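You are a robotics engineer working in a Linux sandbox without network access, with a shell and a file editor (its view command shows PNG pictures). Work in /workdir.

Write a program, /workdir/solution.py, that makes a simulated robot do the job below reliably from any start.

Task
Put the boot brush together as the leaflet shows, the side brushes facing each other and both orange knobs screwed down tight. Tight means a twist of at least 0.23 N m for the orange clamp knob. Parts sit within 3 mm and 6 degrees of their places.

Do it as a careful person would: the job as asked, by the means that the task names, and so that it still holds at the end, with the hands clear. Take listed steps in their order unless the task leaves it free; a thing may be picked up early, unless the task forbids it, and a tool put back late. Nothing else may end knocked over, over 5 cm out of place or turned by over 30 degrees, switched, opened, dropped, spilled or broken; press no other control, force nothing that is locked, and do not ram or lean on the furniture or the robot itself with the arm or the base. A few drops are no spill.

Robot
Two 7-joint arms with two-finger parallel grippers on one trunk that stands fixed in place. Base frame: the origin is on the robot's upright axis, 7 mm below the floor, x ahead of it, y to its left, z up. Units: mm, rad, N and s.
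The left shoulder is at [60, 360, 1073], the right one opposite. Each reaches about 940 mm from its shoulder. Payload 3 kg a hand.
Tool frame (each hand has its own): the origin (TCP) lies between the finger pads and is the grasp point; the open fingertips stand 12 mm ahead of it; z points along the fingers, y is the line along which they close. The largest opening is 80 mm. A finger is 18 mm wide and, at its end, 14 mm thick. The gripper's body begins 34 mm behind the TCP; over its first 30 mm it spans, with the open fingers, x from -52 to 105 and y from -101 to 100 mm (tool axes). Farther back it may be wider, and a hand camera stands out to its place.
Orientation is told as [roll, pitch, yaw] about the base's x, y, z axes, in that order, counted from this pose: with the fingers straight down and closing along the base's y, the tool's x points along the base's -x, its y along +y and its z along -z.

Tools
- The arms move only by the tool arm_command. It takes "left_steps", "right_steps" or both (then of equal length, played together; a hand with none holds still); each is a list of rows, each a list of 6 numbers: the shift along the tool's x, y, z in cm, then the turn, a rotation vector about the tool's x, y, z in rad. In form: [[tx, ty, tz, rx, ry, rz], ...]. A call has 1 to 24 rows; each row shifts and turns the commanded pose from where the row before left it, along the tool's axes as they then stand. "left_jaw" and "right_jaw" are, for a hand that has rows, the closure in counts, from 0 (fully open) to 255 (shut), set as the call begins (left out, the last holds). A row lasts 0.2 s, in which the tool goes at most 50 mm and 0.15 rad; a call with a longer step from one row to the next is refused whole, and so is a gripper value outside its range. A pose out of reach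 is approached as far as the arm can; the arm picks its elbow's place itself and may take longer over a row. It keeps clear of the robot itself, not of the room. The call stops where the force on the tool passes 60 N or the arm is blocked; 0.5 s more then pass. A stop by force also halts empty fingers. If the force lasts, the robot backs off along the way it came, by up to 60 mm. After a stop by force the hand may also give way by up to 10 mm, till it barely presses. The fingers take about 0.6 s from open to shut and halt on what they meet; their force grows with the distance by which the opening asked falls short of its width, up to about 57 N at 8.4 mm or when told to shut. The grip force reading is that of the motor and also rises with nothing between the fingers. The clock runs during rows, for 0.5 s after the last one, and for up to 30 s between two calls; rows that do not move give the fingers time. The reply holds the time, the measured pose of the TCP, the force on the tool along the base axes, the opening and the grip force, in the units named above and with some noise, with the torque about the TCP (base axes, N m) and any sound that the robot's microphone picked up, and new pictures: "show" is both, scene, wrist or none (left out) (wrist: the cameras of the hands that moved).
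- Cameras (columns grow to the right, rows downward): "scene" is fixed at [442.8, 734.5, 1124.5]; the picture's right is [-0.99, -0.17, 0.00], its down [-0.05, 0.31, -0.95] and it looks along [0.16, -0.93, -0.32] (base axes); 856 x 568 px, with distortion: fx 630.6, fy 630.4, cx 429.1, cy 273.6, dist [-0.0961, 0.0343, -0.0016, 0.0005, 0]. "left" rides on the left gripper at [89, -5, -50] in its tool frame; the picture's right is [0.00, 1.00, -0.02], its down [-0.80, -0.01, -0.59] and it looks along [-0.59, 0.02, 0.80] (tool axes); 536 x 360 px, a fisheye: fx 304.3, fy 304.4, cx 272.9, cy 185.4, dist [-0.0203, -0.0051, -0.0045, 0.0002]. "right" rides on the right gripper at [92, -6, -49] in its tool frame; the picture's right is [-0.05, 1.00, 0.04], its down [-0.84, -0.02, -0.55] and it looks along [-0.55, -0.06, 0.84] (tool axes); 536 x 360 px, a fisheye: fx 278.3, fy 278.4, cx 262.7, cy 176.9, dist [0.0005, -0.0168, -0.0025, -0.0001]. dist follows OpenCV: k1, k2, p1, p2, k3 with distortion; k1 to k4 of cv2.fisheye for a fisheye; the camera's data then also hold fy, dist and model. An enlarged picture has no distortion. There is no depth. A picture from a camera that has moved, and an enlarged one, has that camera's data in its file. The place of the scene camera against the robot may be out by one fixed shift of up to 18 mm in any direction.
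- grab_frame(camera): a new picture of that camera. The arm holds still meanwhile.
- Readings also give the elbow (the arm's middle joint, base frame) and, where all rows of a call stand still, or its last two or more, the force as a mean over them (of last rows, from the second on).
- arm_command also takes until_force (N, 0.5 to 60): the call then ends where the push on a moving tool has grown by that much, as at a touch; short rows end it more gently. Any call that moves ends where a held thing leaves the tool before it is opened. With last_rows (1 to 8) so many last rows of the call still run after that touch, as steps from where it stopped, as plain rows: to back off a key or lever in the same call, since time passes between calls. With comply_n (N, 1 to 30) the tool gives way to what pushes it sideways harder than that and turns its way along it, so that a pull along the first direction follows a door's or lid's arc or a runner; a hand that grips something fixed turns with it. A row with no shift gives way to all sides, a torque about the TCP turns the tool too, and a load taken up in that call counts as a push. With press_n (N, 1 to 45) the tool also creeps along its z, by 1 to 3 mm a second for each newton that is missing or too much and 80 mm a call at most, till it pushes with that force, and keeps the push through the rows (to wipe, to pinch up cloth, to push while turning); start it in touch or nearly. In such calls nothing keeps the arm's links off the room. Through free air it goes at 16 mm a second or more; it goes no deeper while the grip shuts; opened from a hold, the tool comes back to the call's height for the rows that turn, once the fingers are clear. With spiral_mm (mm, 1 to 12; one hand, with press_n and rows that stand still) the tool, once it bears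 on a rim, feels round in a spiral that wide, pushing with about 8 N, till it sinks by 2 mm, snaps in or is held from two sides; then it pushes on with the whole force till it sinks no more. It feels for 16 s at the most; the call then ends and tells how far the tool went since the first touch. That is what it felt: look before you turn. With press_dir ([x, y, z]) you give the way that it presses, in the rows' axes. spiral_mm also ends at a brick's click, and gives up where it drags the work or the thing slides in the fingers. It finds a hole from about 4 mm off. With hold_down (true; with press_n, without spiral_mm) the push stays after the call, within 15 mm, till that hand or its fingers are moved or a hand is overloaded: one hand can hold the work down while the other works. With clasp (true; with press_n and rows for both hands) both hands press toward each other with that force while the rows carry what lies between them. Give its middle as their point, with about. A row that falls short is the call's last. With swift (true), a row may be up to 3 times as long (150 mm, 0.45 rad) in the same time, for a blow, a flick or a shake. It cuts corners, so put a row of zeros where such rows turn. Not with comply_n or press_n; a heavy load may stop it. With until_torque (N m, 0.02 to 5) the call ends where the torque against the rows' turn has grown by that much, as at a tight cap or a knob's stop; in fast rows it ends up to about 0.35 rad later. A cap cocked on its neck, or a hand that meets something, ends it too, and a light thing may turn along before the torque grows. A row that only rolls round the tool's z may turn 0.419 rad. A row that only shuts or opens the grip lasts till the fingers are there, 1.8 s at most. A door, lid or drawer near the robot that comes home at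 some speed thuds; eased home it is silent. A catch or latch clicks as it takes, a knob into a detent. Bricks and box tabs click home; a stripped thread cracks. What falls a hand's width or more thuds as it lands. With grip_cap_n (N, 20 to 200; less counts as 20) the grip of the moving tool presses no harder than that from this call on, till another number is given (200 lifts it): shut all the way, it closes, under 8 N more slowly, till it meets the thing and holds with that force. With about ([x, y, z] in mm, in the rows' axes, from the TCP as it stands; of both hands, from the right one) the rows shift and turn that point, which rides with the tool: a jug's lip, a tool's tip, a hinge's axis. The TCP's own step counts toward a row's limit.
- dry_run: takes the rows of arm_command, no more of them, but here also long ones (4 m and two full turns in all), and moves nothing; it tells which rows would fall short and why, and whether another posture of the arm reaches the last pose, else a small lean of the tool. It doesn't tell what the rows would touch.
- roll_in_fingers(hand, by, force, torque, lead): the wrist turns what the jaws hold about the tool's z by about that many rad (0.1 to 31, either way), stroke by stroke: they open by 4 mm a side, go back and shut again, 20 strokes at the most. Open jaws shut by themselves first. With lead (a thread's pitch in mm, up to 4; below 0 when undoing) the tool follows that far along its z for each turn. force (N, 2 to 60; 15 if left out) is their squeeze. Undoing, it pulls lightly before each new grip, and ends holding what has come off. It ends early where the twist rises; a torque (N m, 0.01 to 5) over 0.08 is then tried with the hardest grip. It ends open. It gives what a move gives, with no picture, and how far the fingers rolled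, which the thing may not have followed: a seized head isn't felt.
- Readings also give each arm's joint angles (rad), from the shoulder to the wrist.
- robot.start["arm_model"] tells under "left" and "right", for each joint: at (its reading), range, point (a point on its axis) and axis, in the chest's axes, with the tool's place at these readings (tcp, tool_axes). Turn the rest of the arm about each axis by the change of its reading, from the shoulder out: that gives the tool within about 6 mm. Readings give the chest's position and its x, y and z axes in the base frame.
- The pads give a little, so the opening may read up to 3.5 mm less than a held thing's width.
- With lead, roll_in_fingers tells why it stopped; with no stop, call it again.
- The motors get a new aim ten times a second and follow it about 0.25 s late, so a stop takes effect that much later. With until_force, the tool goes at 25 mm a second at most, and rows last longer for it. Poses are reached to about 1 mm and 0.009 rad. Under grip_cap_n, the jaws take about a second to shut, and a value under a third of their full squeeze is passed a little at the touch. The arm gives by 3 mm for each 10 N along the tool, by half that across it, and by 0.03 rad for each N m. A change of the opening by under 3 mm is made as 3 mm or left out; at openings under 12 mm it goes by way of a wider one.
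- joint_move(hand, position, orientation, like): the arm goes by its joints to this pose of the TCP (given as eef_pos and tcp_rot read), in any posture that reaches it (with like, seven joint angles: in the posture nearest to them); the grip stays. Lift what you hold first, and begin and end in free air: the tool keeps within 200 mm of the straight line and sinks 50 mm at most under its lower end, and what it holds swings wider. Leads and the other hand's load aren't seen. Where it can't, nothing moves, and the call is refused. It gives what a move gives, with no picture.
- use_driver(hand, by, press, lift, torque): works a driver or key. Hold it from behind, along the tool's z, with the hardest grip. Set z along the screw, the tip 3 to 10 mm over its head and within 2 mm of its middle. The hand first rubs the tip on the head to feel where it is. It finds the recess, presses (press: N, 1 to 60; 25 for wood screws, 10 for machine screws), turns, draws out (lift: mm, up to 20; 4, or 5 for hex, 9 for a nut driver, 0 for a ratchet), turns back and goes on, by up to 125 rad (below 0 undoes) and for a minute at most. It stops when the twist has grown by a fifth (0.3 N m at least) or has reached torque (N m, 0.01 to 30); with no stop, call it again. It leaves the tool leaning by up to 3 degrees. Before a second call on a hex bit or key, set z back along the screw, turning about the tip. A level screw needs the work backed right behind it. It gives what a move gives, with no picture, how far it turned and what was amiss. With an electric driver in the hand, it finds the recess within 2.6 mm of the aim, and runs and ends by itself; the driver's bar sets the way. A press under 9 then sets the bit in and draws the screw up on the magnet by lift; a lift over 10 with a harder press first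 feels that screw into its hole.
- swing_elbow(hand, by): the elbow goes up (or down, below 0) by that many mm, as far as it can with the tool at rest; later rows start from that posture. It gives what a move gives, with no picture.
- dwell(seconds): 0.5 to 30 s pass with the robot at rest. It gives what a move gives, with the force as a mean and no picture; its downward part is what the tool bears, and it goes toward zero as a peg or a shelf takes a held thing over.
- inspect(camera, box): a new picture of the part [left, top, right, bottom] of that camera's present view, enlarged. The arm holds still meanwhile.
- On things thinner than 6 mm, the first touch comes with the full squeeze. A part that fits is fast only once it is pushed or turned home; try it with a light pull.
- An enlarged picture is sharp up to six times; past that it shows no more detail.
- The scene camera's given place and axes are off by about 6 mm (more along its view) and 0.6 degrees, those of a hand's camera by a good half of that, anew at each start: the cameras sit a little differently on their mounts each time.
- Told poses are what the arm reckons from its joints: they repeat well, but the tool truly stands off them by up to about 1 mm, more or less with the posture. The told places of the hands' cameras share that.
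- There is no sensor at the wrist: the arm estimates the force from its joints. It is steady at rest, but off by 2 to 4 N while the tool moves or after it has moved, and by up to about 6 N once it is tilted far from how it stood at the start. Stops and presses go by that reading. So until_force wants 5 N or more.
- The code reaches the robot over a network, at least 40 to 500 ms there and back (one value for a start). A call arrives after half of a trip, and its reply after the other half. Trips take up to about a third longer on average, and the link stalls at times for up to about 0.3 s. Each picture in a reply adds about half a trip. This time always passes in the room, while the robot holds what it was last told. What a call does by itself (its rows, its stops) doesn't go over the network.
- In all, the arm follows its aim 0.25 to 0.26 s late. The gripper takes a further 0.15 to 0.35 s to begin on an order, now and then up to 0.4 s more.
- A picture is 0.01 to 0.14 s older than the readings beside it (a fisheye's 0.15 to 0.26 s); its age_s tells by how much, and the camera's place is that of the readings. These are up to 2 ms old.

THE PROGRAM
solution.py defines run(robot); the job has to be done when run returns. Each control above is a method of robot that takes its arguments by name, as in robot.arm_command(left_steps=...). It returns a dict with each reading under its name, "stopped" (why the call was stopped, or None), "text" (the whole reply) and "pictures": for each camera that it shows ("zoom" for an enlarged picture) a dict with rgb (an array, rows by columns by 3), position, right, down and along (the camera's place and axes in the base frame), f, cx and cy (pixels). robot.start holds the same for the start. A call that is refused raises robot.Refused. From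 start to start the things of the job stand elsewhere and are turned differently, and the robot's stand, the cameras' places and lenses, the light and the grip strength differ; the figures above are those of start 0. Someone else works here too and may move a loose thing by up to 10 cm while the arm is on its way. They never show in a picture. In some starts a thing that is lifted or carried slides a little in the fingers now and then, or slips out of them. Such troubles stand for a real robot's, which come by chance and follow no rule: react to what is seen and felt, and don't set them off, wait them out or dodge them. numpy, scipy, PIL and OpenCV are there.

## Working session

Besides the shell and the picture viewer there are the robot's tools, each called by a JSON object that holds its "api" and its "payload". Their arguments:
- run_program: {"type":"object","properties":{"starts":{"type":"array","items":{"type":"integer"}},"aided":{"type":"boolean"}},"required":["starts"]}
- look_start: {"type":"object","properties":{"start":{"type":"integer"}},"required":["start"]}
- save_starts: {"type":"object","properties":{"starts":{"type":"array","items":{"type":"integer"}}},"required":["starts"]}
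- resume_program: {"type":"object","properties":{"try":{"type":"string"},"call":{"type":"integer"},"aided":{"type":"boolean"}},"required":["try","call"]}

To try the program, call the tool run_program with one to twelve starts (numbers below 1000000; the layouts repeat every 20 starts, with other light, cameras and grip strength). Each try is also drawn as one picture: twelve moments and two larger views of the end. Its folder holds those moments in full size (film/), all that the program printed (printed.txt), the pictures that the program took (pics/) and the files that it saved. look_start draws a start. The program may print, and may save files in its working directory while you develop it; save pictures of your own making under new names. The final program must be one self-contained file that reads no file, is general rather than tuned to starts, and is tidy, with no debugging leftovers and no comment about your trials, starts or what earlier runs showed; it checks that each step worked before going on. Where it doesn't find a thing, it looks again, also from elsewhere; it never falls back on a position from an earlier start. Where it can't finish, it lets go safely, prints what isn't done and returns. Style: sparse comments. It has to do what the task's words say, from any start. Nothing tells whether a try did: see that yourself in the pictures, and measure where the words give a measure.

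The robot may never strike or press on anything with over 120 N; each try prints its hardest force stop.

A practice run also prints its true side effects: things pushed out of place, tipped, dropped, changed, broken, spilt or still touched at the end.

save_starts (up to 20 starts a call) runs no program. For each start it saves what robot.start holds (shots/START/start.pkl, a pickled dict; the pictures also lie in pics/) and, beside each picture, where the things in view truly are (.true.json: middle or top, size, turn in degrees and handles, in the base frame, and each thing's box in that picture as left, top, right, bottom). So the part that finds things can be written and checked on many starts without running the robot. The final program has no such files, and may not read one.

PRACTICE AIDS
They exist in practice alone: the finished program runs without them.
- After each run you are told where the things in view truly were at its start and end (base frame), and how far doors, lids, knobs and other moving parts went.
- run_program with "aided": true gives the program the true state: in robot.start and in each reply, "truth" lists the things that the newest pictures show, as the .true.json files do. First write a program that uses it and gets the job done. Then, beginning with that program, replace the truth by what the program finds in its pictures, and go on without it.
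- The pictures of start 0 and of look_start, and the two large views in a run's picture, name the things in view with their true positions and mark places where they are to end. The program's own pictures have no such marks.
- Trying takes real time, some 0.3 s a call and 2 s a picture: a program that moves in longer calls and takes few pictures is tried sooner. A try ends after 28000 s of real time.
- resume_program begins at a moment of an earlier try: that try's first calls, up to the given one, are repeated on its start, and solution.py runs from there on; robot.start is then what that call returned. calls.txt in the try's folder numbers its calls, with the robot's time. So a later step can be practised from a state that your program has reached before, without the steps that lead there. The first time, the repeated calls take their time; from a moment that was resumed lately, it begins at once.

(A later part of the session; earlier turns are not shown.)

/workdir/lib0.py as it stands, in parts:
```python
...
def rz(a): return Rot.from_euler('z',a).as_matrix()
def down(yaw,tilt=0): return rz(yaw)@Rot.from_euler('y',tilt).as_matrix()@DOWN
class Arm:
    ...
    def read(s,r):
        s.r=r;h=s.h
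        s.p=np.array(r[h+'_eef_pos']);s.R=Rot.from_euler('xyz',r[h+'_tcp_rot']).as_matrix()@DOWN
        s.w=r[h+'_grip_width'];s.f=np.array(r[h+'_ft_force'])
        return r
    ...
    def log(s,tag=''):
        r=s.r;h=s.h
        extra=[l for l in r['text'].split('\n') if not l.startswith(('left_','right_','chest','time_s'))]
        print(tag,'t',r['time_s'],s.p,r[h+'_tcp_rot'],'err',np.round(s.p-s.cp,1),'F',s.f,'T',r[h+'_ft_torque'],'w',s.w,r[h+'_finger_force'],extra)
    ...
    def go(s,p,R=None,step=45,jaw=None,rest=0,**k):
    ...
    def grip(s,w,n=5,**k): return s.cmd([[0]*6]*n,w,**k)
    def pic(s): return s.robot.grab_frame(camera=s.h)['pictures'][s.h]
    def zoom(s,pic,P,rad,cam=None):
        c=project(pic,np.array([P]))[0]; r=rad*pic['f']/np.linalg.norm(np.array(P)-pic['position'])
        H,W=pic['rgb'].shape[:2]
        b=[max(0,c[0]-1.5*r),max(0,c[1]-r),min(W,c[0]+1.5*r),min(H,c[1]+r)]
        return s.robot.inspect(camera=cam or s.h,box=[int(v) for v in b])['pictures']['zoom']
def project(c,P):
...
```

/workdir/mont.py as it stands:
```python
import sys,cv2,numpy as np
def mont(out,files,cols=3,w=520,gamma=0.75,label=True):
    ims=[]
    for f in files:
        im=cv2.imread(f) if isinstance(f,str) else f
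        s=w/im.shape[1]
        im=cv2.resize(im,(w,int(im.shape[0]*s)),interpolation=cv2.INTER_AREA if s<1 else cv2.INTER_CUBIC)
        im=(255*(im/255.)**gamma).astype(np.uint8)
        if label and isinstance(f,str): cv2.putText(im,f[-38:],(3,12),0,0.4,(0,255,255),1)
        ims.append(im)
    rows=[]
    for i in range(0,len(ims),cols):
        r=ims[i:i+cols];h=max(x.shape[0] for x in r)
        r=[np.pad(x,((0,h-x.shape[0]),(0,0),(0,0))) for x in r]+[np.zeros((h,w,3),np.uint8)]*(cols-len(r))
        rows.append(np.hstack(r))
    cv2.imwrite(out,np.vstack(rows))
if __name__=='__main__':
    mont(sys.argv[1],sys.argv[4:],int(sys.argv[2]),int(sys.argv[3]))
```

View /workdir/tmp/a.png

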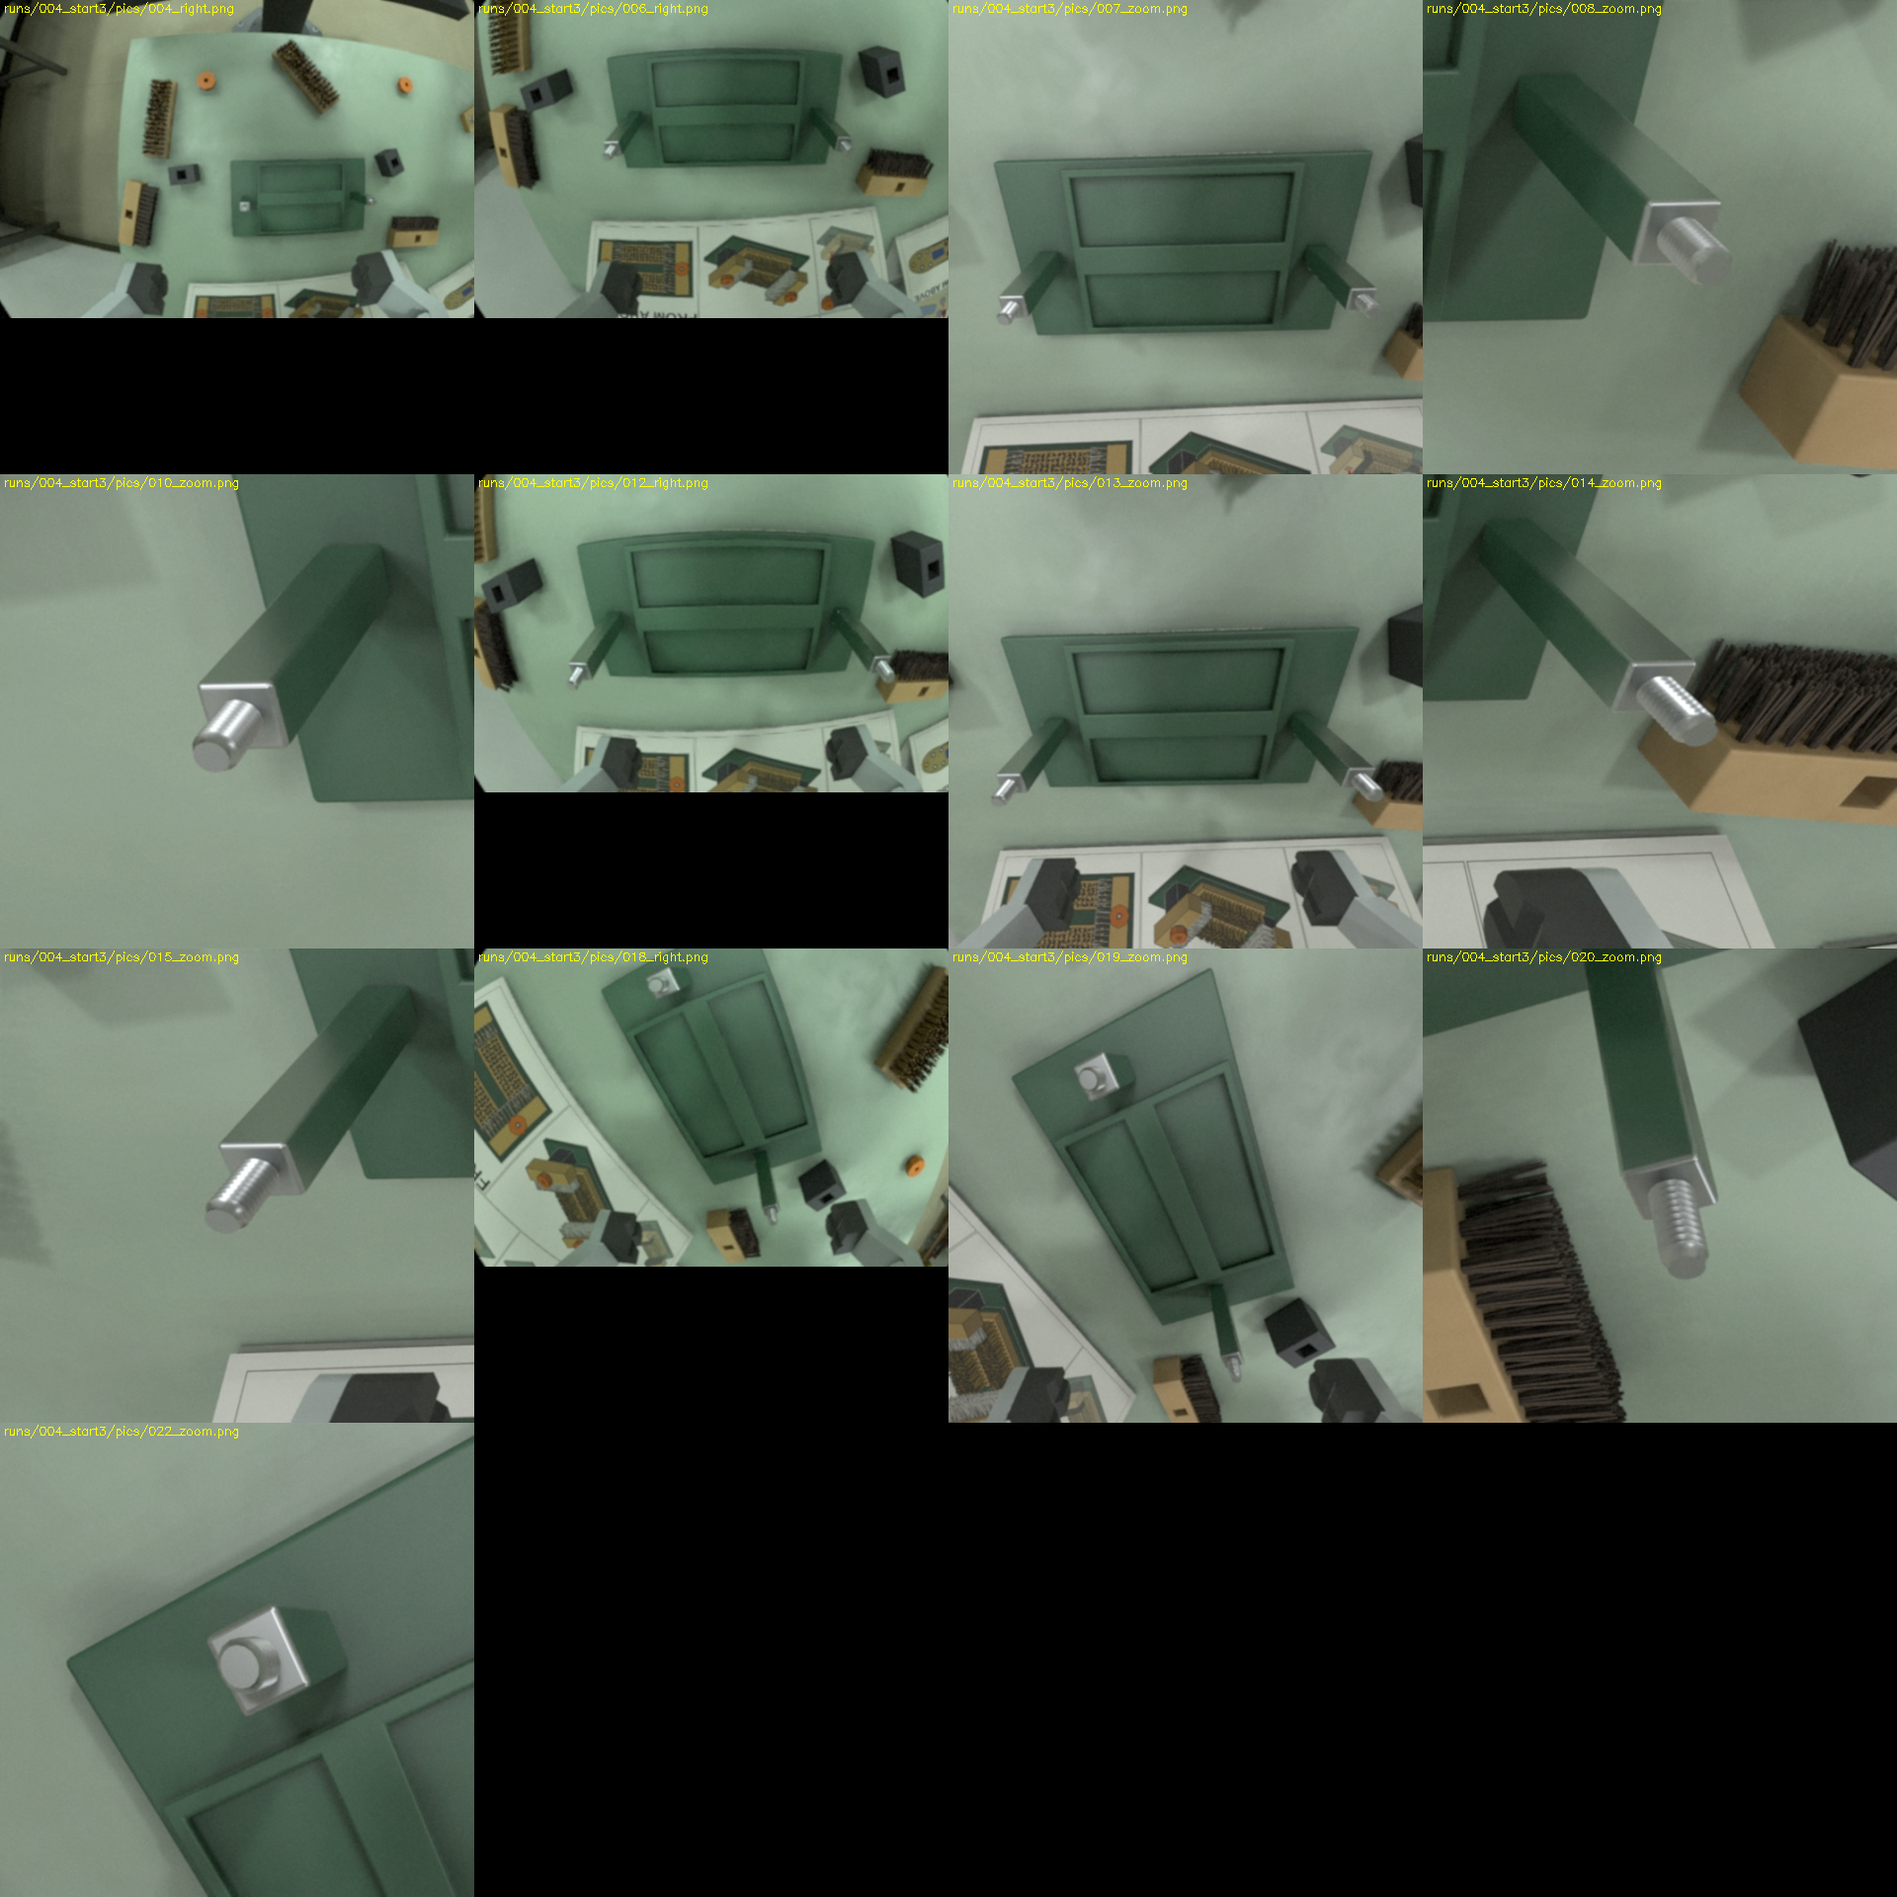

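```bash
cd /workdir; cat > e2.py <<'E'
def run(robot):
    a=Arm(robot,'right');l=Arm(robot,'left')
    l.go([400,420,1100],down(0))
    z0=745
    parts=[('tread',[469,-305],-8,38,14,80),('riser',[565,-262],6,41,30,45),('side',[633,-353],-15,31,20,75),('knob',[410,-223],-7,16,14,30)]
    for n,c,yaw,h,gz,rad in parts:
        yaw=np.radians(yaw)
        for dy,hh in((1.3,100),(-0.9,130),(0,90)):
            a.go([c[0],c[1],z0+160],down(yaw+dy))
            a.go([c[0],c[1],z0+hh],rest=1)
            p=a.pic();a.zoom(p,[c[0],c[1],z0+h*.7],rad*.7)
        if n=='side':a.zoom(p,[c[0]-3,c[1]-12,z0+h],15)
        a.go([c[0],c[1],z0+gz+8],jaw=70 if n=='side' else 60);a.log(n+' down')
        a.go([c[0],c[1],z0+gz],until_force=8);a.log(n+' down')
        a.grip(0,grip_cap_n=20);a.log('grip20')
        a.grip(0,grip_cap_n=200);a.log('grip200')
        a.go(a.cp+[0,0,80],rest=2);a.log('lift')
        p=a.pic();a.zoom(p,a.p+[0,0,h-gz-5],min(rad,45)*.7)
        sc=robot.start['pictures']['scene'];a.zoom(sc,a.p,60,'scene')
        a.go(a.cp-[0,0,72]);a.go(a.cp-[0,0,12],until_force=6);a.log('put')
        a.grip(70 if n=='side' else 60);a.go([c[0],c[1],z0+160]);a.grip(80,1)
    a.go([480,-170,z0+160]);a.go([480,-170,z0+25],jaw=0);a.pic()
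    a.go([480,-170,z0],step=1,until_force=6);a.log('table')
    a.read(robot.dwell(seconds=0.5));a.log()
    a.go(a.cp+[0,0,100]);a.log()
E
cat lib0.py e2.py > solution.py; sed -i "s/extra=\[l for l in r\['text'\].split('\\\\n') if not/extra=[l for l in r['text'].split('\\\\n') if 'joints allow' not in l and not/" lib0.py; cat lib0.py e2.py > solution.py; grep extra= solution.py
```

```text
        extra=[l for l in r['text'].split('\n') if 'joints allow' not in l and not l.startswith(('left_','right_','chest','time_s'))]
```

{"api": "run_program", "payload": {"starts": [3], "aided": true}}

```text
start 3: the program ran to its end; ended at 176 s after 108 calls; force stops 1, the hardest at 60 N; side effects: none; picture: runs/005_start3/film.png
truly, at the start (base frame, mm): boot brush base middle [612.0, -75.0, 793.0], turned -92.0 degrees; flat tread brush middle [410.0, -55.0, 764.0], turned 35.0 degrees; black riser middle [563.0, 85.0, 766.0], turned 112.0 degrees; dark side brush middle [695.0, 152.0, 761.0], turned 172.0 degrees; flat tread brush middle [469.0, -305.0, 764.0], turned -8.0 degrees; black riser middle [565.0, -262.0, 766.0], turned 6.0 degrees; dark side brush middle [633.0, -353.0, 761.0], turned 75.0 degrees; orange clamp knob middle [419.0, 147.0, 753.0], turned -14.0 degrees; orange clamp knob middle [410.0, -223.0, 753.0], turned -7.0 degrees; silver stud middle [482.0, 336.0, 767.0], turned -67.0 degrees; red heel stud middle [465.0, 377.0, 770.0], turned -67.0 degrees
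truly, at the end (base frame, mm): boot brush base middle [612.0, -75.0, 793.0], turned -92.0 degrees; flat tread brush middle [410.0, -55.0, 764.0], turned 35.0 degrees; black riser middle [563.0, 85.0, 766.0], turned 112.0 degrees; dark side brush middle [695.0, 152.0, 761.0], turned 172.0 degrees; flat tread brush middle [468.0, -306.0, 764.0], turned -8.0 degrees; black riser middle [565.0, -263.0, 766.0], turned 6.0 degrees; dark side brush middle [633.0, -353.0, 761.0], turned 75.0 degrees; orange clamp knob middle [419.0, 147.0, 753.0], turned -14.0 degrees; orange clamp knob middle [411.0, -224.0, 753.0], turned -7.0 degrees; silver stud middle [447.0, 418.0, 767.0], turned -67.0 degrees; silver stud middle [430.0, 460.0, 767.0], turned -67.0 degrees; red heel stud middle [465.0, 377.0, 770.0], turned -67.0 degrees; long stud block middle [456.0, 398.0, 754.0], turned -67.0 degrees; silver stud middle [482.0, 336.0, 767.0], turned -67.0 degrees; boot brush leaflet middle [857.0, -66.0, 876.0], turned -89.0 degrees; short stud block middle [524.0, 623.0, 767.0], turned -96.0 degrees
r [-0.2  0.9 -0.6] F [ 0.1 -1.1  2.8] T [0.04, -0.14, -0.16] w 53.6 41.9 ['stops so far: 1, the hardest at 60 N']
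lift t 112.6 [ 633.4 -353.   844.5] [0.0, -0.002, -0.259] err [ 0.4  0.  -0.5] F [-1.2  1.   0.6] T [-0.16, -0.15, -0.16] w 53.6 41.9 ['stops so far: 1, the hardest at 60 N']
put t 117.9 [ 633.6 -352.2  764.1] [0.0, -0.004, -0.259] err [0. 0. 0.] F [-0.3 -0.5  1.9] T [-0.02, -0.19, -0.01] w 53.6 41.5 ['stops so far: 1, the hardest at 60 N', "stopped in row 1 (right hand): the force on the tool changed by as much as was asked; the commanded pose now lies on the row's line, as far along as the tool got"]
knob down t 144.2 [ 409.  -224.2  768.8] [0.004, 0.007, -0.124] err [-1.  -1.2  1.8] F [ 1.5  1.7 -0.3] T [-0.17, 0.09, -0.09] w 59.7 0.0 ['stops so far: 1, the hardest at 60 N']
knob down t 145.5 [ 409.  -223.6  761.1] [0.004, 0.005, -0.122] err [-1.  -0.6  2.1] F [ 1.1 -0.6  1.8] T [0.07, -0.04, 0.04] w 59.7 0.1 ['stops so far: 1, the hardest at 60 N']
grip20 t 149.1 [ 409.  -223.6  761.2] [0.004, 0.005, -0.122] err [-1.  -0.6  2.2] F [ 0.9 -0.7  2.1] T [0.09, -0.05, 0.04] w 31.9 20.7 ['stops so far: 1, the hardest at 60 N']
grip200 t 151.1 [ 409.  -223.6  761.2] [0.004, 0.005, -0.122] err [-1.  -0.6  2.2] F [ 1.2 -0.7  1.9] T [0.1, -0.03, 0.04] w 31.5 41.2 ['stops so far: 1, the hardest at 60 N']
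lift t 152.9 [ 409.8 -224.3  841. ] [0.002, 0.005, -0.122] err [-0.2 -1.3  2. ] F [-0.8 -0.4  0.6] T [0.03, -0.11, -0.14] w 31.5 40.8 ['stops so far: 1, the hardest at 60 N']
put t 158.3 [ 409.6 -223.1  761. ] [0.004, 0.005, -0.122] err [0. 0. 0.] F [1.5 0.6 2.5] T [-0.08, 0.09, -0.07] w 31.5 40.7 ['stops so far: 1, the hardest at 60 N', "stopped in row 1 (right hand): the force on the tool changed by as much as was asked; the commanded pose now lies on the row's line, as far along as the tool got"]
table t 172.4 [ 479.2 -170.5  757.3] [0.002, 0.003, -0.122] err [0. 0. 0.] F [ 2.  -1.3  3.2] T [0.06, 0.08, -0.07] w 0.0 31.9 ['stops so far: 1, the hardest at 60 N', "stopped in row 15 (right hand): the force on the tool changed by as much as was asked; the commanded pose now lies on the row's line, as far along as the tool got"]
 t 173.9 [ 479.3 -170.5  757.3] [0.002, 0.003, -0.122] err [0.1 0.  0. ] F [ 2.  -1.7  3.3] T [0.08, 0.08, -0.08] w 0.0 32.6 ['stops so far: 1, the hardest at 60 N']
 t 175.5 [ 479.5 -170.4  857.1] [0.0, 0.003, -0.122] err [ 0.3  0.1 -0.2] F [0.6 0.7 1.5] T [0.08, 0.07, -0.01] w 0.0 32.5 ['stops so far: 1, the hardest at 60 N']
```

```bash
cd /workdir; head -17 runs/005_start3/printed.txt | sed "s/'stops so far[^']*'//" | cut -c1-330; python3 mont.py tmp/a.png 6 320 $(ls runs/005_start3/pics/*zoom.png) $(ls runs/005_start3/pics/*right.png | tail -1)
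```

```text
tread down t 23.0 [ 469.2 -305.1  766.3] [0.0, 0.0, -0.143] err [ 0.2 -0.1 -0.7] F [2.1 1.  0.1] T [-0.12, 0.11, -0.1] w 60.0 0.0 []
tread down t 24.4 [ 469.3 -305.1  758.9] [0.0, 0.0, -0.143] err [ 0.3 -0.1 -0.1] F [ 2.  -0.7  1.4] T [0.07, 0.22, -0.09] w 60.0 0.1 []
grip20 t 27.8 [ 469.1 -305.2  758.7] [-0.002, 0.0, -0.143] err [ 0.1 -0.2 -0.3] F [ 2.3 -0.9  1.7] T [0.07, 0.19, -0.13] w 41.8 17.5 []
grip200 t 29.8 [ 469.  -305.1  758.7] [-0.002, 0.0, -0.141] err [ 0.  -0.1 -0.3] F [ 1.   0.4 10.9] T [-0.23, 0.92, 0.02] w 41.4 41.3 []
lift t 31.6 [ 469.2 -305.1  838.7] [-0.002, 0.0, -0.143] err [ 0.2 -0.1 -0.3] F [ 0.7 -1.4 -1.2] T [0.02, 0.06, -0.09] w 41.4 41.1 []
put t 36.9 [ 468.5 -305.2  758.6] [-0.002, 0.002, -0.143] err [0. 0. 0.] F [ 0.1 -0.2  1.5] T [0.11, -0.07, 0.07] w 41.4 41.2 [, 'stopped in row 1 (right hand): the force on the tool passed its limit at 60 N (the readings are from after the stop); the commanded pose is now the measured one']
riser down t 63.9 [ 564.6 -261.6  783. ] [0.0, 0.0, 0.103] err [-0.4  0.4  0. ] F [-0.4  0.5  4.2] T [-0.08, -0.07, -0.06] w 59.7 0.0 []
riser down t 65.3 [ 564.9 -261.6  775.4] [0.0, 0.002, 0.101] err [-0.1  0.4  0.4] F [1.  0.5 3.6] T [-0.16, 0.07, 0.02] w 59.7 0.1 []
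grip20 t 68.7 [ 564.8 -261.5  775.5] [0.0, 0.0, 0.103] err [-0.2  0.5  0.5] F [1.1 0.6 3.6] T [-0.2, 0.11, 0.0] w 42.2 17.3 []
grip200 t 70.7 [ 564.8 -261.5  775.5] [0.0, 0.002, 0.103] err [-0.2  0.5  0.5] F [1.1 0.6 3.3] T [-0.17, 0.13, -0.02] w 42.2 42.0 []
lift t 72.5 [ 564.9 -261.8  855.6] [0.0, 0.002, 0.102] err [-0.1  0.2  0.6] F [0.8 0.1 2. ] T [-0.13, -0.13, -0.12] w 42.2 42.3 []
put t 77.9 [ 565.1 -261.9  775.1] [0.0, 0.0, 0.101] err [0. 0. 0.] F [ 1.6 -1.2  0.5] T [0.11, 0.23, -0.06] w 42.2 42.1 [, "stopped in row 1 (right hand): the force on the tool changed by as much as was asked; the commanded pose now lies on the row's line, as far along as the tool got"]
side down t 104.0 [ 633.2 -351.9  772.2] [0.0, -0.002, -0.256] err [ 0.2  1.1 -0.8] F [0.1 1.9 2.9] T [-0.12, -0.07, 0.0] w 69.9 0.2 []
side down t 105.3 [ 633.  -352.2  764.2] [0.0, -0.002, -0.259] err [ 0.   0.8 -0.8] F [ 0.1 -0.9  2.9] T [0.0, -0.12, -0.13] w 69.9 0.0 []
grip20 t 108.7 [ 632.9 -352.2  764.3] [0.0, -0.002, -0.259] err [-0.1  0.8 -0.7] F [ 0.2 -1.   2.8] T [0.02, -0.1, -0.13] w 53.6 16.8 []
grip200 t 110.8 [ 632.8 -352.1  764.4] [0.0, -0.002, -0.259] err [-0.2  0.9 -0.6] F [ 0.1 -1.1  2.8] T [0.04, -0.14, -0.16] w 53.6 41.9 []
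lift t 112.6 [ 633.4 -353.   844.5] [0.0, -0.002, -0.259] err [ 0.4  0.  -0.5] F [-1.2  1.   0.6] T [-0.16, -0.15, -0.16] w 53.6 41.9 []
```

View /workdir/tmp/a.png

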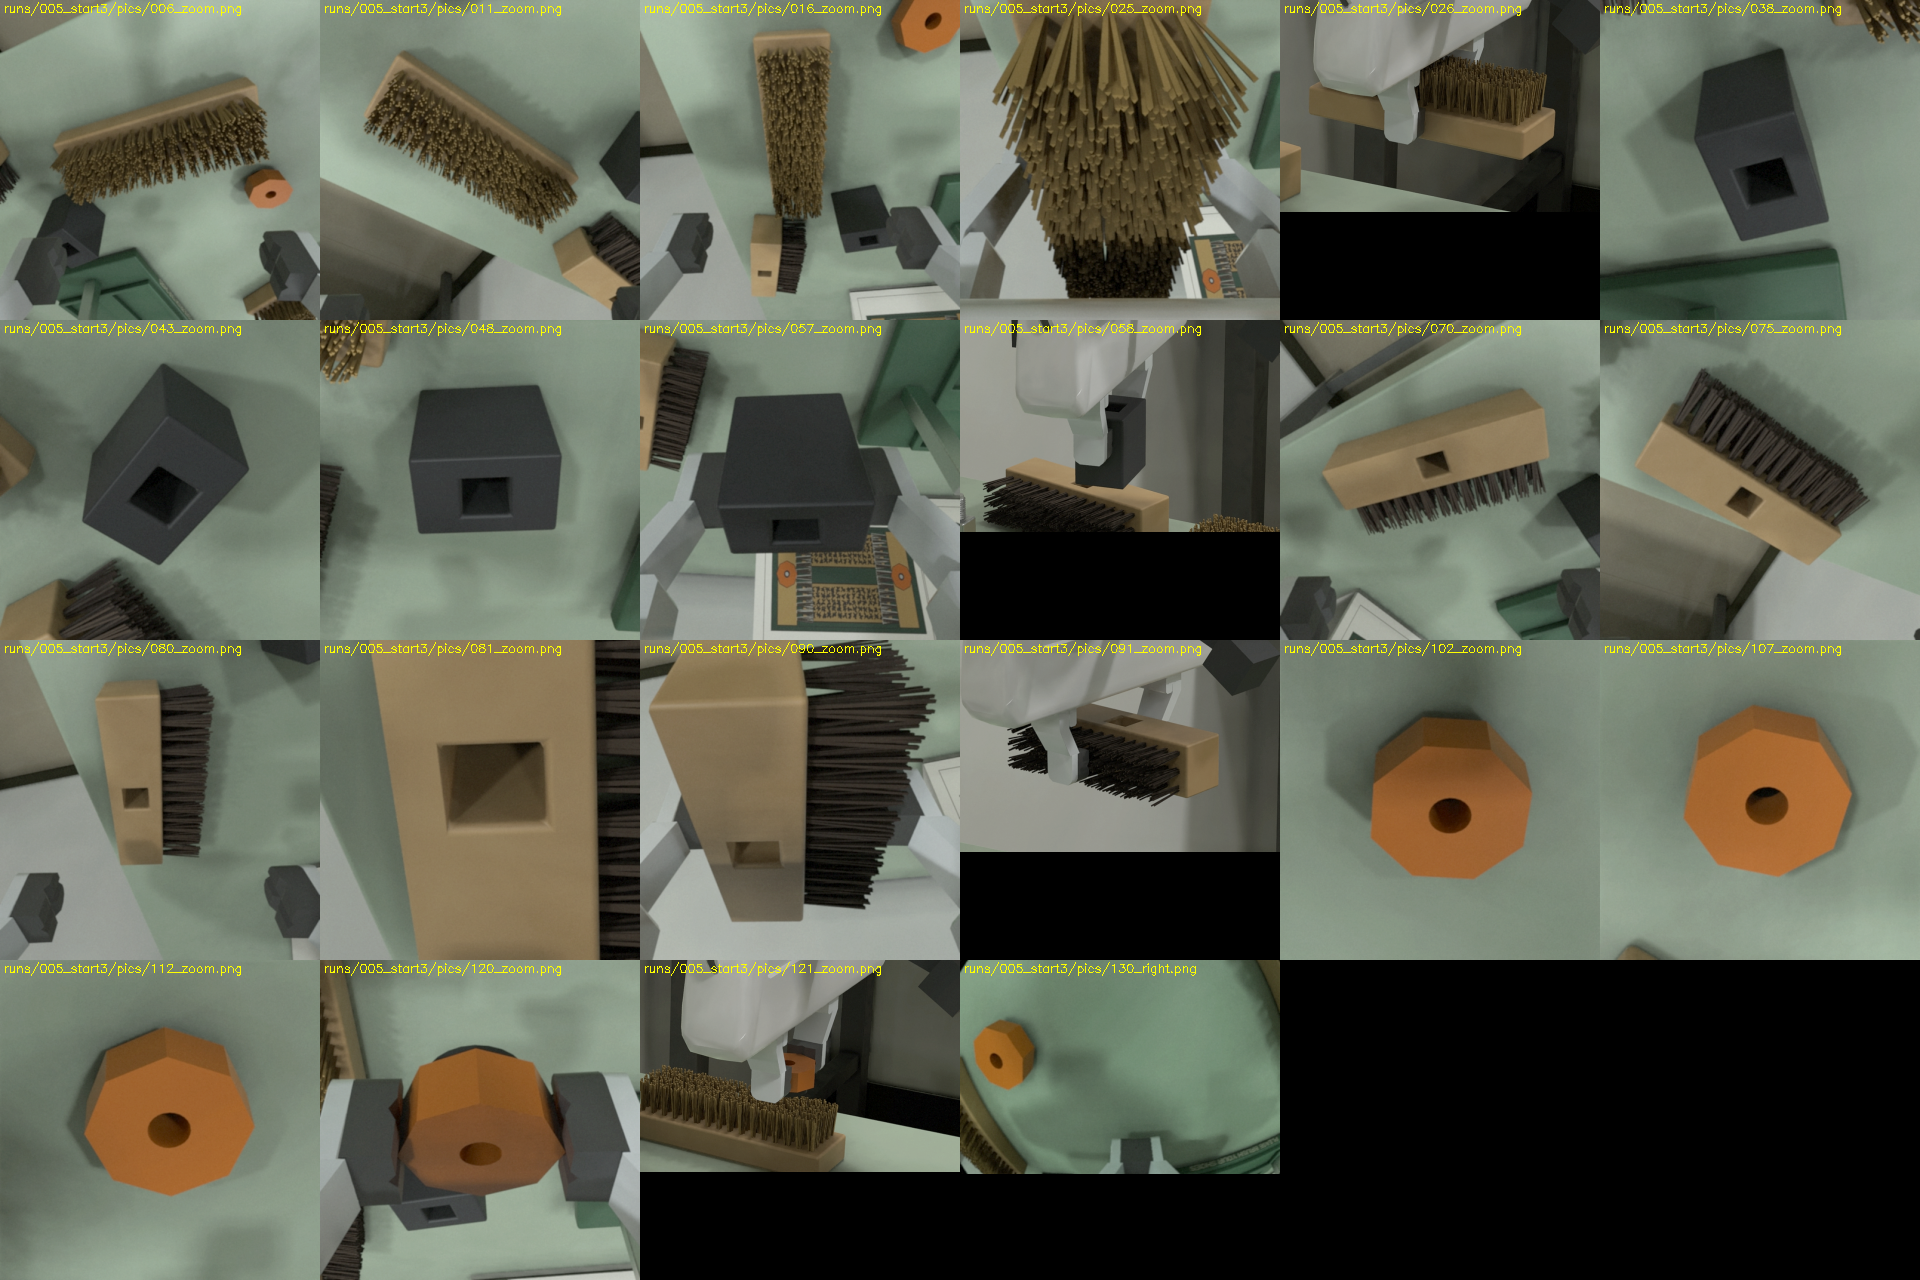

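```bash
cd /workdir; cat > geo.py <<'E'
import numpy as np,cv2,json,glob
from scipy.spatial.transform import Rotation as Rot
from scipy.optimize import least_squares
from scipy.ndimage import gaussian_filter1d
from lib0 import project,rz
def load(f):
    c=json.load(open(f[:-4]+'.json'))
    for k in('position','right','down','along'):c[k]=np.array(c[k])
    c['rgb']=cv2.imread(f)[:,:,::-1].copy();c['name']=f
    return c
def corrected(c,m):
    R=np.array([c['right'],c['down'],c['along']]).T;d=dict(c)
    d['position']=c['position']+R@m[:3];R=R@Rot.from_rotvec(m[3:]).as_matrix()
    d['right'],d['down'],d['along']=R.T
    return d
def prism(poly,z0,z1,r,feat,n=12,bottom=True,sides=True):
    # edges: A,B,n1,n2,r,feat,n
    E=[];k=len(poly);N=[]
    for i in range(k):
        d=poly[(i+1)%k]-poly[i];N.append(np.array([d[1],-d[0],0])/np.linalg.norm(d))
    for i in range(k):
        a,b=poly[i],poly[(i+1)%k]
        E.append((np.r_[a,z1],np.r_[b,z1],N[i],np.array([0,0,1.]),r,feat,n))
        if bottom:E.append((np.r_[a,z0],np.r_[b,z0],N[i],np.array([0,0,-1.]),r,feat,n))
        if sides:E.append((np.r_[a,z0],np.r_[a,z1],N[i],N[i-1],r,feat,n))
    return E
def rect(cx,cy,a,b): return np.array([[a,b],[-a,b],[-a,-b],[a,-b]])/2+[cx,cy]
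def box(cx,cy,a,b,z0,z1,r,feat,**k): return prism(rect(cx,cy,a-2*r,b-2*r),z0+r,z1-r,r,feat,**k)
def hole(cx,cy,a,b,z,r,feat,n=6): return prism(rect(cx,cy,a+2*r,b+2*r)[::-1],z-r,z-r,r,feat,n,False,False)
def ngon(k,R,cx=0): a=np.arange(k)*2*np.pi/k;return np.c_[np.cos(a),np.sin(a)]*R+[cx,0]
def samples(E):
    o=[]
    for A,B,n1,n2,r,f,n in E:
        for t in (np.linspace(.12,.88,n) if n>1 else [.5]): o.append(np.r_[A+(B-A)*t,(B-A)/np.linalg.norm(B-A),n1,n2,r,f])
    return np.array(o)
def contour(S,pose,c):
    R=rz(pose[3]);P=S[:,:3]@R.T+pose[:3];T=S[:,3:6]@R.T;n1=S[:,6:9]@R.T;n2=S[:,9:12]@R.T
    v=c['position']-P;v/=np.linalg.norm(v,axis=1)[:,None]
    sil=(v*n1).sum(1)*(v*n2).sum(1)<0
    o=np.cross(T,v);o/=np.linalg.norm(o,axis=1)[:,None];o*=np.sign((o*(n1+n2)).sum(1))[:,None]
    P=P+o*S[:,12:13]
    u=project(c,P);t=project(c,P+T*.1)-u;n=np.c_[t[:,1],-t[:,0]];n/=np.linalg.norm(n,axis=1)[:,None]
    q=((project(c,P+o*.1)-u)*n).sum(1)*10
    return u,n*np.sign(q)[:,None],np.abs(q),sil
def feats(c):
    L=np.log(cv2.GaussianBlur(c['rgb'].astype(np.float32),(0,0),0.8)+30)
    Y=cv2.GaussianBlur(c['rgb'].astype(np.float32),(0,0),0.8)/100
    return [-Y.mean(2),Y.mean(2),Y[...,0]-Y[...,1]/2-Y[...,2]/2,Y[...,2]*1.3-Y[...,1]]
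def search(c,u,n,f,rng):
    if 'F' not in c:c['F']=feats(c)
    s=np.arange(-rng-2,rng+2.01,.5);t=np.c_[-n[:,1],n[:,0]]
    prof=np.zeros((len(u),len(s)))
    for k in(-3,-1.5,0,1.5,3):
        q=(u[:,None]+s[None,:,None]*n[:,None]+k*t[:,None]).astype(np.float32)
        for i,F in enumerate(c['F']):
            prof+=(f==i)[:,None]*cv2.remap(F,q[...,0],q[...,1],cv2.INTER_LINEAR,borderMode=cv2.BORDER_REPLICATE)/5
    g=-gaussian_filter1d(prof,1.5,axis=1,order=1)[:,4:-4]*2;s=s[4:-4]
    j=np.clip(g.argmax(1),1,len(s)-2);i=np.arange(len(u))
    a,b,d=g[i,j-1],g[i,j],g[i,j+1]
    off=s[j]+.5*np.clip(.5*(a-d)/np.minimum(a-2*b+d,-1e-9),-1,1)
    return u+off[:,None]*n,(b>0.015)&(b>=a)&(b>=d)
def solve(P,free,objs,ranges,out=None):
    # objs: (modelfn, posefn, views)
    def mount(P):return np.array([P['m%d'%i] for i in range(6)])
    for rng in ranges:
        obs=[]
        for mf,pf,V in objs:
            S=samples(mf(P));ob=[]
            for c in V:
                u,n,sc,sil=contour(S,pf(P),corrected(c,mount(P)));H,W=c['rgb'].shape[:2]
                ok=sil&(u[:,0]>5)&(u[:,0]<W-5)&(u[:,1]>5)&(u[:,1]<H-5)
                idx=np.where(ok)[0]
                if not len(idx):continue
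                q,g=search(c,u[idx],n[idx],S[idx,13],max(2.5,rng*np.median(sc[idx])))
                ob.append((c,idx[g],q[g]))
            obs.append(ob)
        def res(x,split=False):
            Q=dict(P);Q.update(zip(free,x));r=[]
            for (mf,pf,V),ob in zip(objs,obs):
                S=samples(mf(Q))
                for c,idx,q in ob:
                    u,n,sc,_=contour(S[idx],pf(Q),corrected(c,mount(Q)));r.append(((q-u)*n).sum(1)/sc)
            if split:return r
            return np.concatenate(r+[mount(Q)/[30,30,30,.06,.06,.06]])
        s=least_squares(res,[P[k] for k in free],loss='cauchy',f_scale=rng/4,x_scale='jac',max_nfev=8)
        P.update(zip(free,s.x))
    print({k:round(P[k],4 if k in('m3','m4','m5') or 'yaw' in k else 2) for k in map(str,free) for P[k] in [float(P[k])]},'med',np.median(np.abs(s.fun)))
    print([round(float(np.median(np.abs(r))),2) for r in res(s.x,True)])
    ims=[]
    for (mf,pf,V),ob in zip(objs,obs):
        S=samples(mf(P))
        for c,idx,q in ob:
            im=c['rgb'][:,:,::-1].copy();u,n,sc,sil=contour(S,pf(P),corrected(c,mount(P)))
            for x in u[sil]:cv2.circle(im,tuple(np.round(x).astype(int)),1,(0,0,255),-1)
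            for x in q:im[int(round(x[1])),int(round(x[0]))]=(0,255,255)
            ims.append(im)
    return ims
E
cat > fit1.py <<'E'
from geo import *
from mont import mont
VB=[load(f) for f in sorted(glob.glob('runs/004_start3/pics/*zoom.png'))]
Z=lambda *n:[load('runs/005_start3/pics/%03d_zoom.png'%i) for i in n]
P=dict(m0=0,m1=0,m2=0,m3=0,m4=0,m5=0,bx=612,by=-75,z=745,byaw=np.radians(-92),L=230,W=126,T=8,px=88,ps=13,ph=81,sh=95,sd=7.6,
 rx=565,ry=-262,ryaw=np.radians(6),ra=29,rb=42,rh=41,rs=14.5,sx=633,sy=-353,syaw=np.radians(75),sa=27,sb=115,sz=31,ss=14.5,so=0,kx=410,ky=-223,kyaw=np.radians(-7),kr=16.3,kh=16,k0=3,ki=4,pl=136,pw=44,py=29,rim=12)
P['sx']-=13*np.cos(P['syaw']);P['sy']-=13*np.sin(P['syaw'])
plate=lambda P:box(0,0,P['L'],P['W'],0,P['T'],1,0,n=30,sides=False,bottom=False)
def base(P):
    E=plate(P)
    for s in(-1,1):E+=box(s*P['px'],0,P['ps'],P['ps'],0,P['ph'],.6,3,n=6,sides=False,bottom=False)
    return E
bp=lambda P:np.array([P['bx'],P['by'],P['z'],P['byaw']])
M=['m%d'%i for i in range(6)]
riser=(lambda P:box(0,0,P['ra'],P['rb'],0,P['rh'],.8,0)+hole(0,0,P['rs'],P['rs'],P['rh'],.8,1),lambda P:np.array([P['rx'],P['ry'],P['z'],P['ryaw']]),Z(38,43,48))
side=(lambda P:box(0,0,P['sa'],P['sb'],0,P['sz'],1.2,2)+hole(P['so'],0,P['ss'],P['ss'],P['sz'],1.2,1),lambda P:np.array([P['sx'],P['sy'],P['z'],P['syaw']]),Z(70,75,80,81))
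knob=(lambda P:prism(ngon(8,P['kr']),P['k0'],P['kh'],0,2,5)+prism(ngon(24,P['ki'])[::-1],0,P['kh'],0,1,1,False,False),lambda P:np.array([P['kx'],P['ky'],P['z'],P['kyaw']]),Z(102,107,112))
if __name__=='__main__':
    solve(P,M+['bx','by','byaw','L','W','T'],[(plate,bp,VB)],[8,4,2,1])
    ims=solve(P,['px','ps','ph'],[(base,bp,VB)],[4,2,1])
    ims+=solve(P,'rx ry ryaw ra rb rh rs'.split(),[riser],[3,1.5,1])
    ims+=solve(P,'sx sy syaw sa sb sz ss so'.split(),[side],[3,1.5,1])
    ims+=solve(P,'kx ky kyaw kr kh k0 ki'.split(),[knob],[3,1.5,1])
    mont('tmp/a.png',ims,6,330,1)
    json.dump(P,open('tmp/P.json','w'))
E
time python3 fit1.py
```

```text
{'m0': -0.68, 'm1': 4.43, 'm2': -1.39, 'm3': 0.0004, 'm4': -0.0005, 'm5': 0.0041, 'bx': 611.34, 'by': -73.93, 'byaw': -1.5984, 'L': 228.24, 'W': 125.72, 'T': 18.1} med 0.07246643339663607
[0.1, 0.17, 0.08, 0.12, 0.04, 0.05, 0.07, 0.35, 0.08, 0.05, 0.02, 0.14, 0.07, 0.15, 0.02]
{'px': 87.99, 'ps': 18.52, 'ph': 78.59} med 0.07510260275124384
[0.1, 0.17, 0.08, 0.12, 0.03, 0.05, 0.07, 0.36, 0.08, 0.05, 0.02, 0.13, 0.08, 0.15, 0.02]
{'rx': 564.33, 'ry': -260.92, 'ryaw': 0.0972, 'ra': 28.17, 'rb': 41.89, 'rh': 47.97, 'rs': 10.37} med 0.10132611100556198
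[0.12, 0.07, 0.13]
{'sx': 629.03, 'sy': -365.02, 'syaw': 1.2972, 'sa': 26.82, 'sb': 114.79, 'sz': 36.78, 'ss': 14.1, 'so': 0.83} med 0.12071113422070263
[0.09, 0.15, 0.15, 0.08]
{'kx': 410.0, 'ky': -223.0, 'kyaw': -0.1222, 'kr': 16.3, 'kh': 16.0, 'k0': 3.0, 'ki': 4.0} med 0.5930693837622024
[0.7, 0.67, 0.39]
real	0m3.602s
user	0m3.427s
sys	0m0.245s
```

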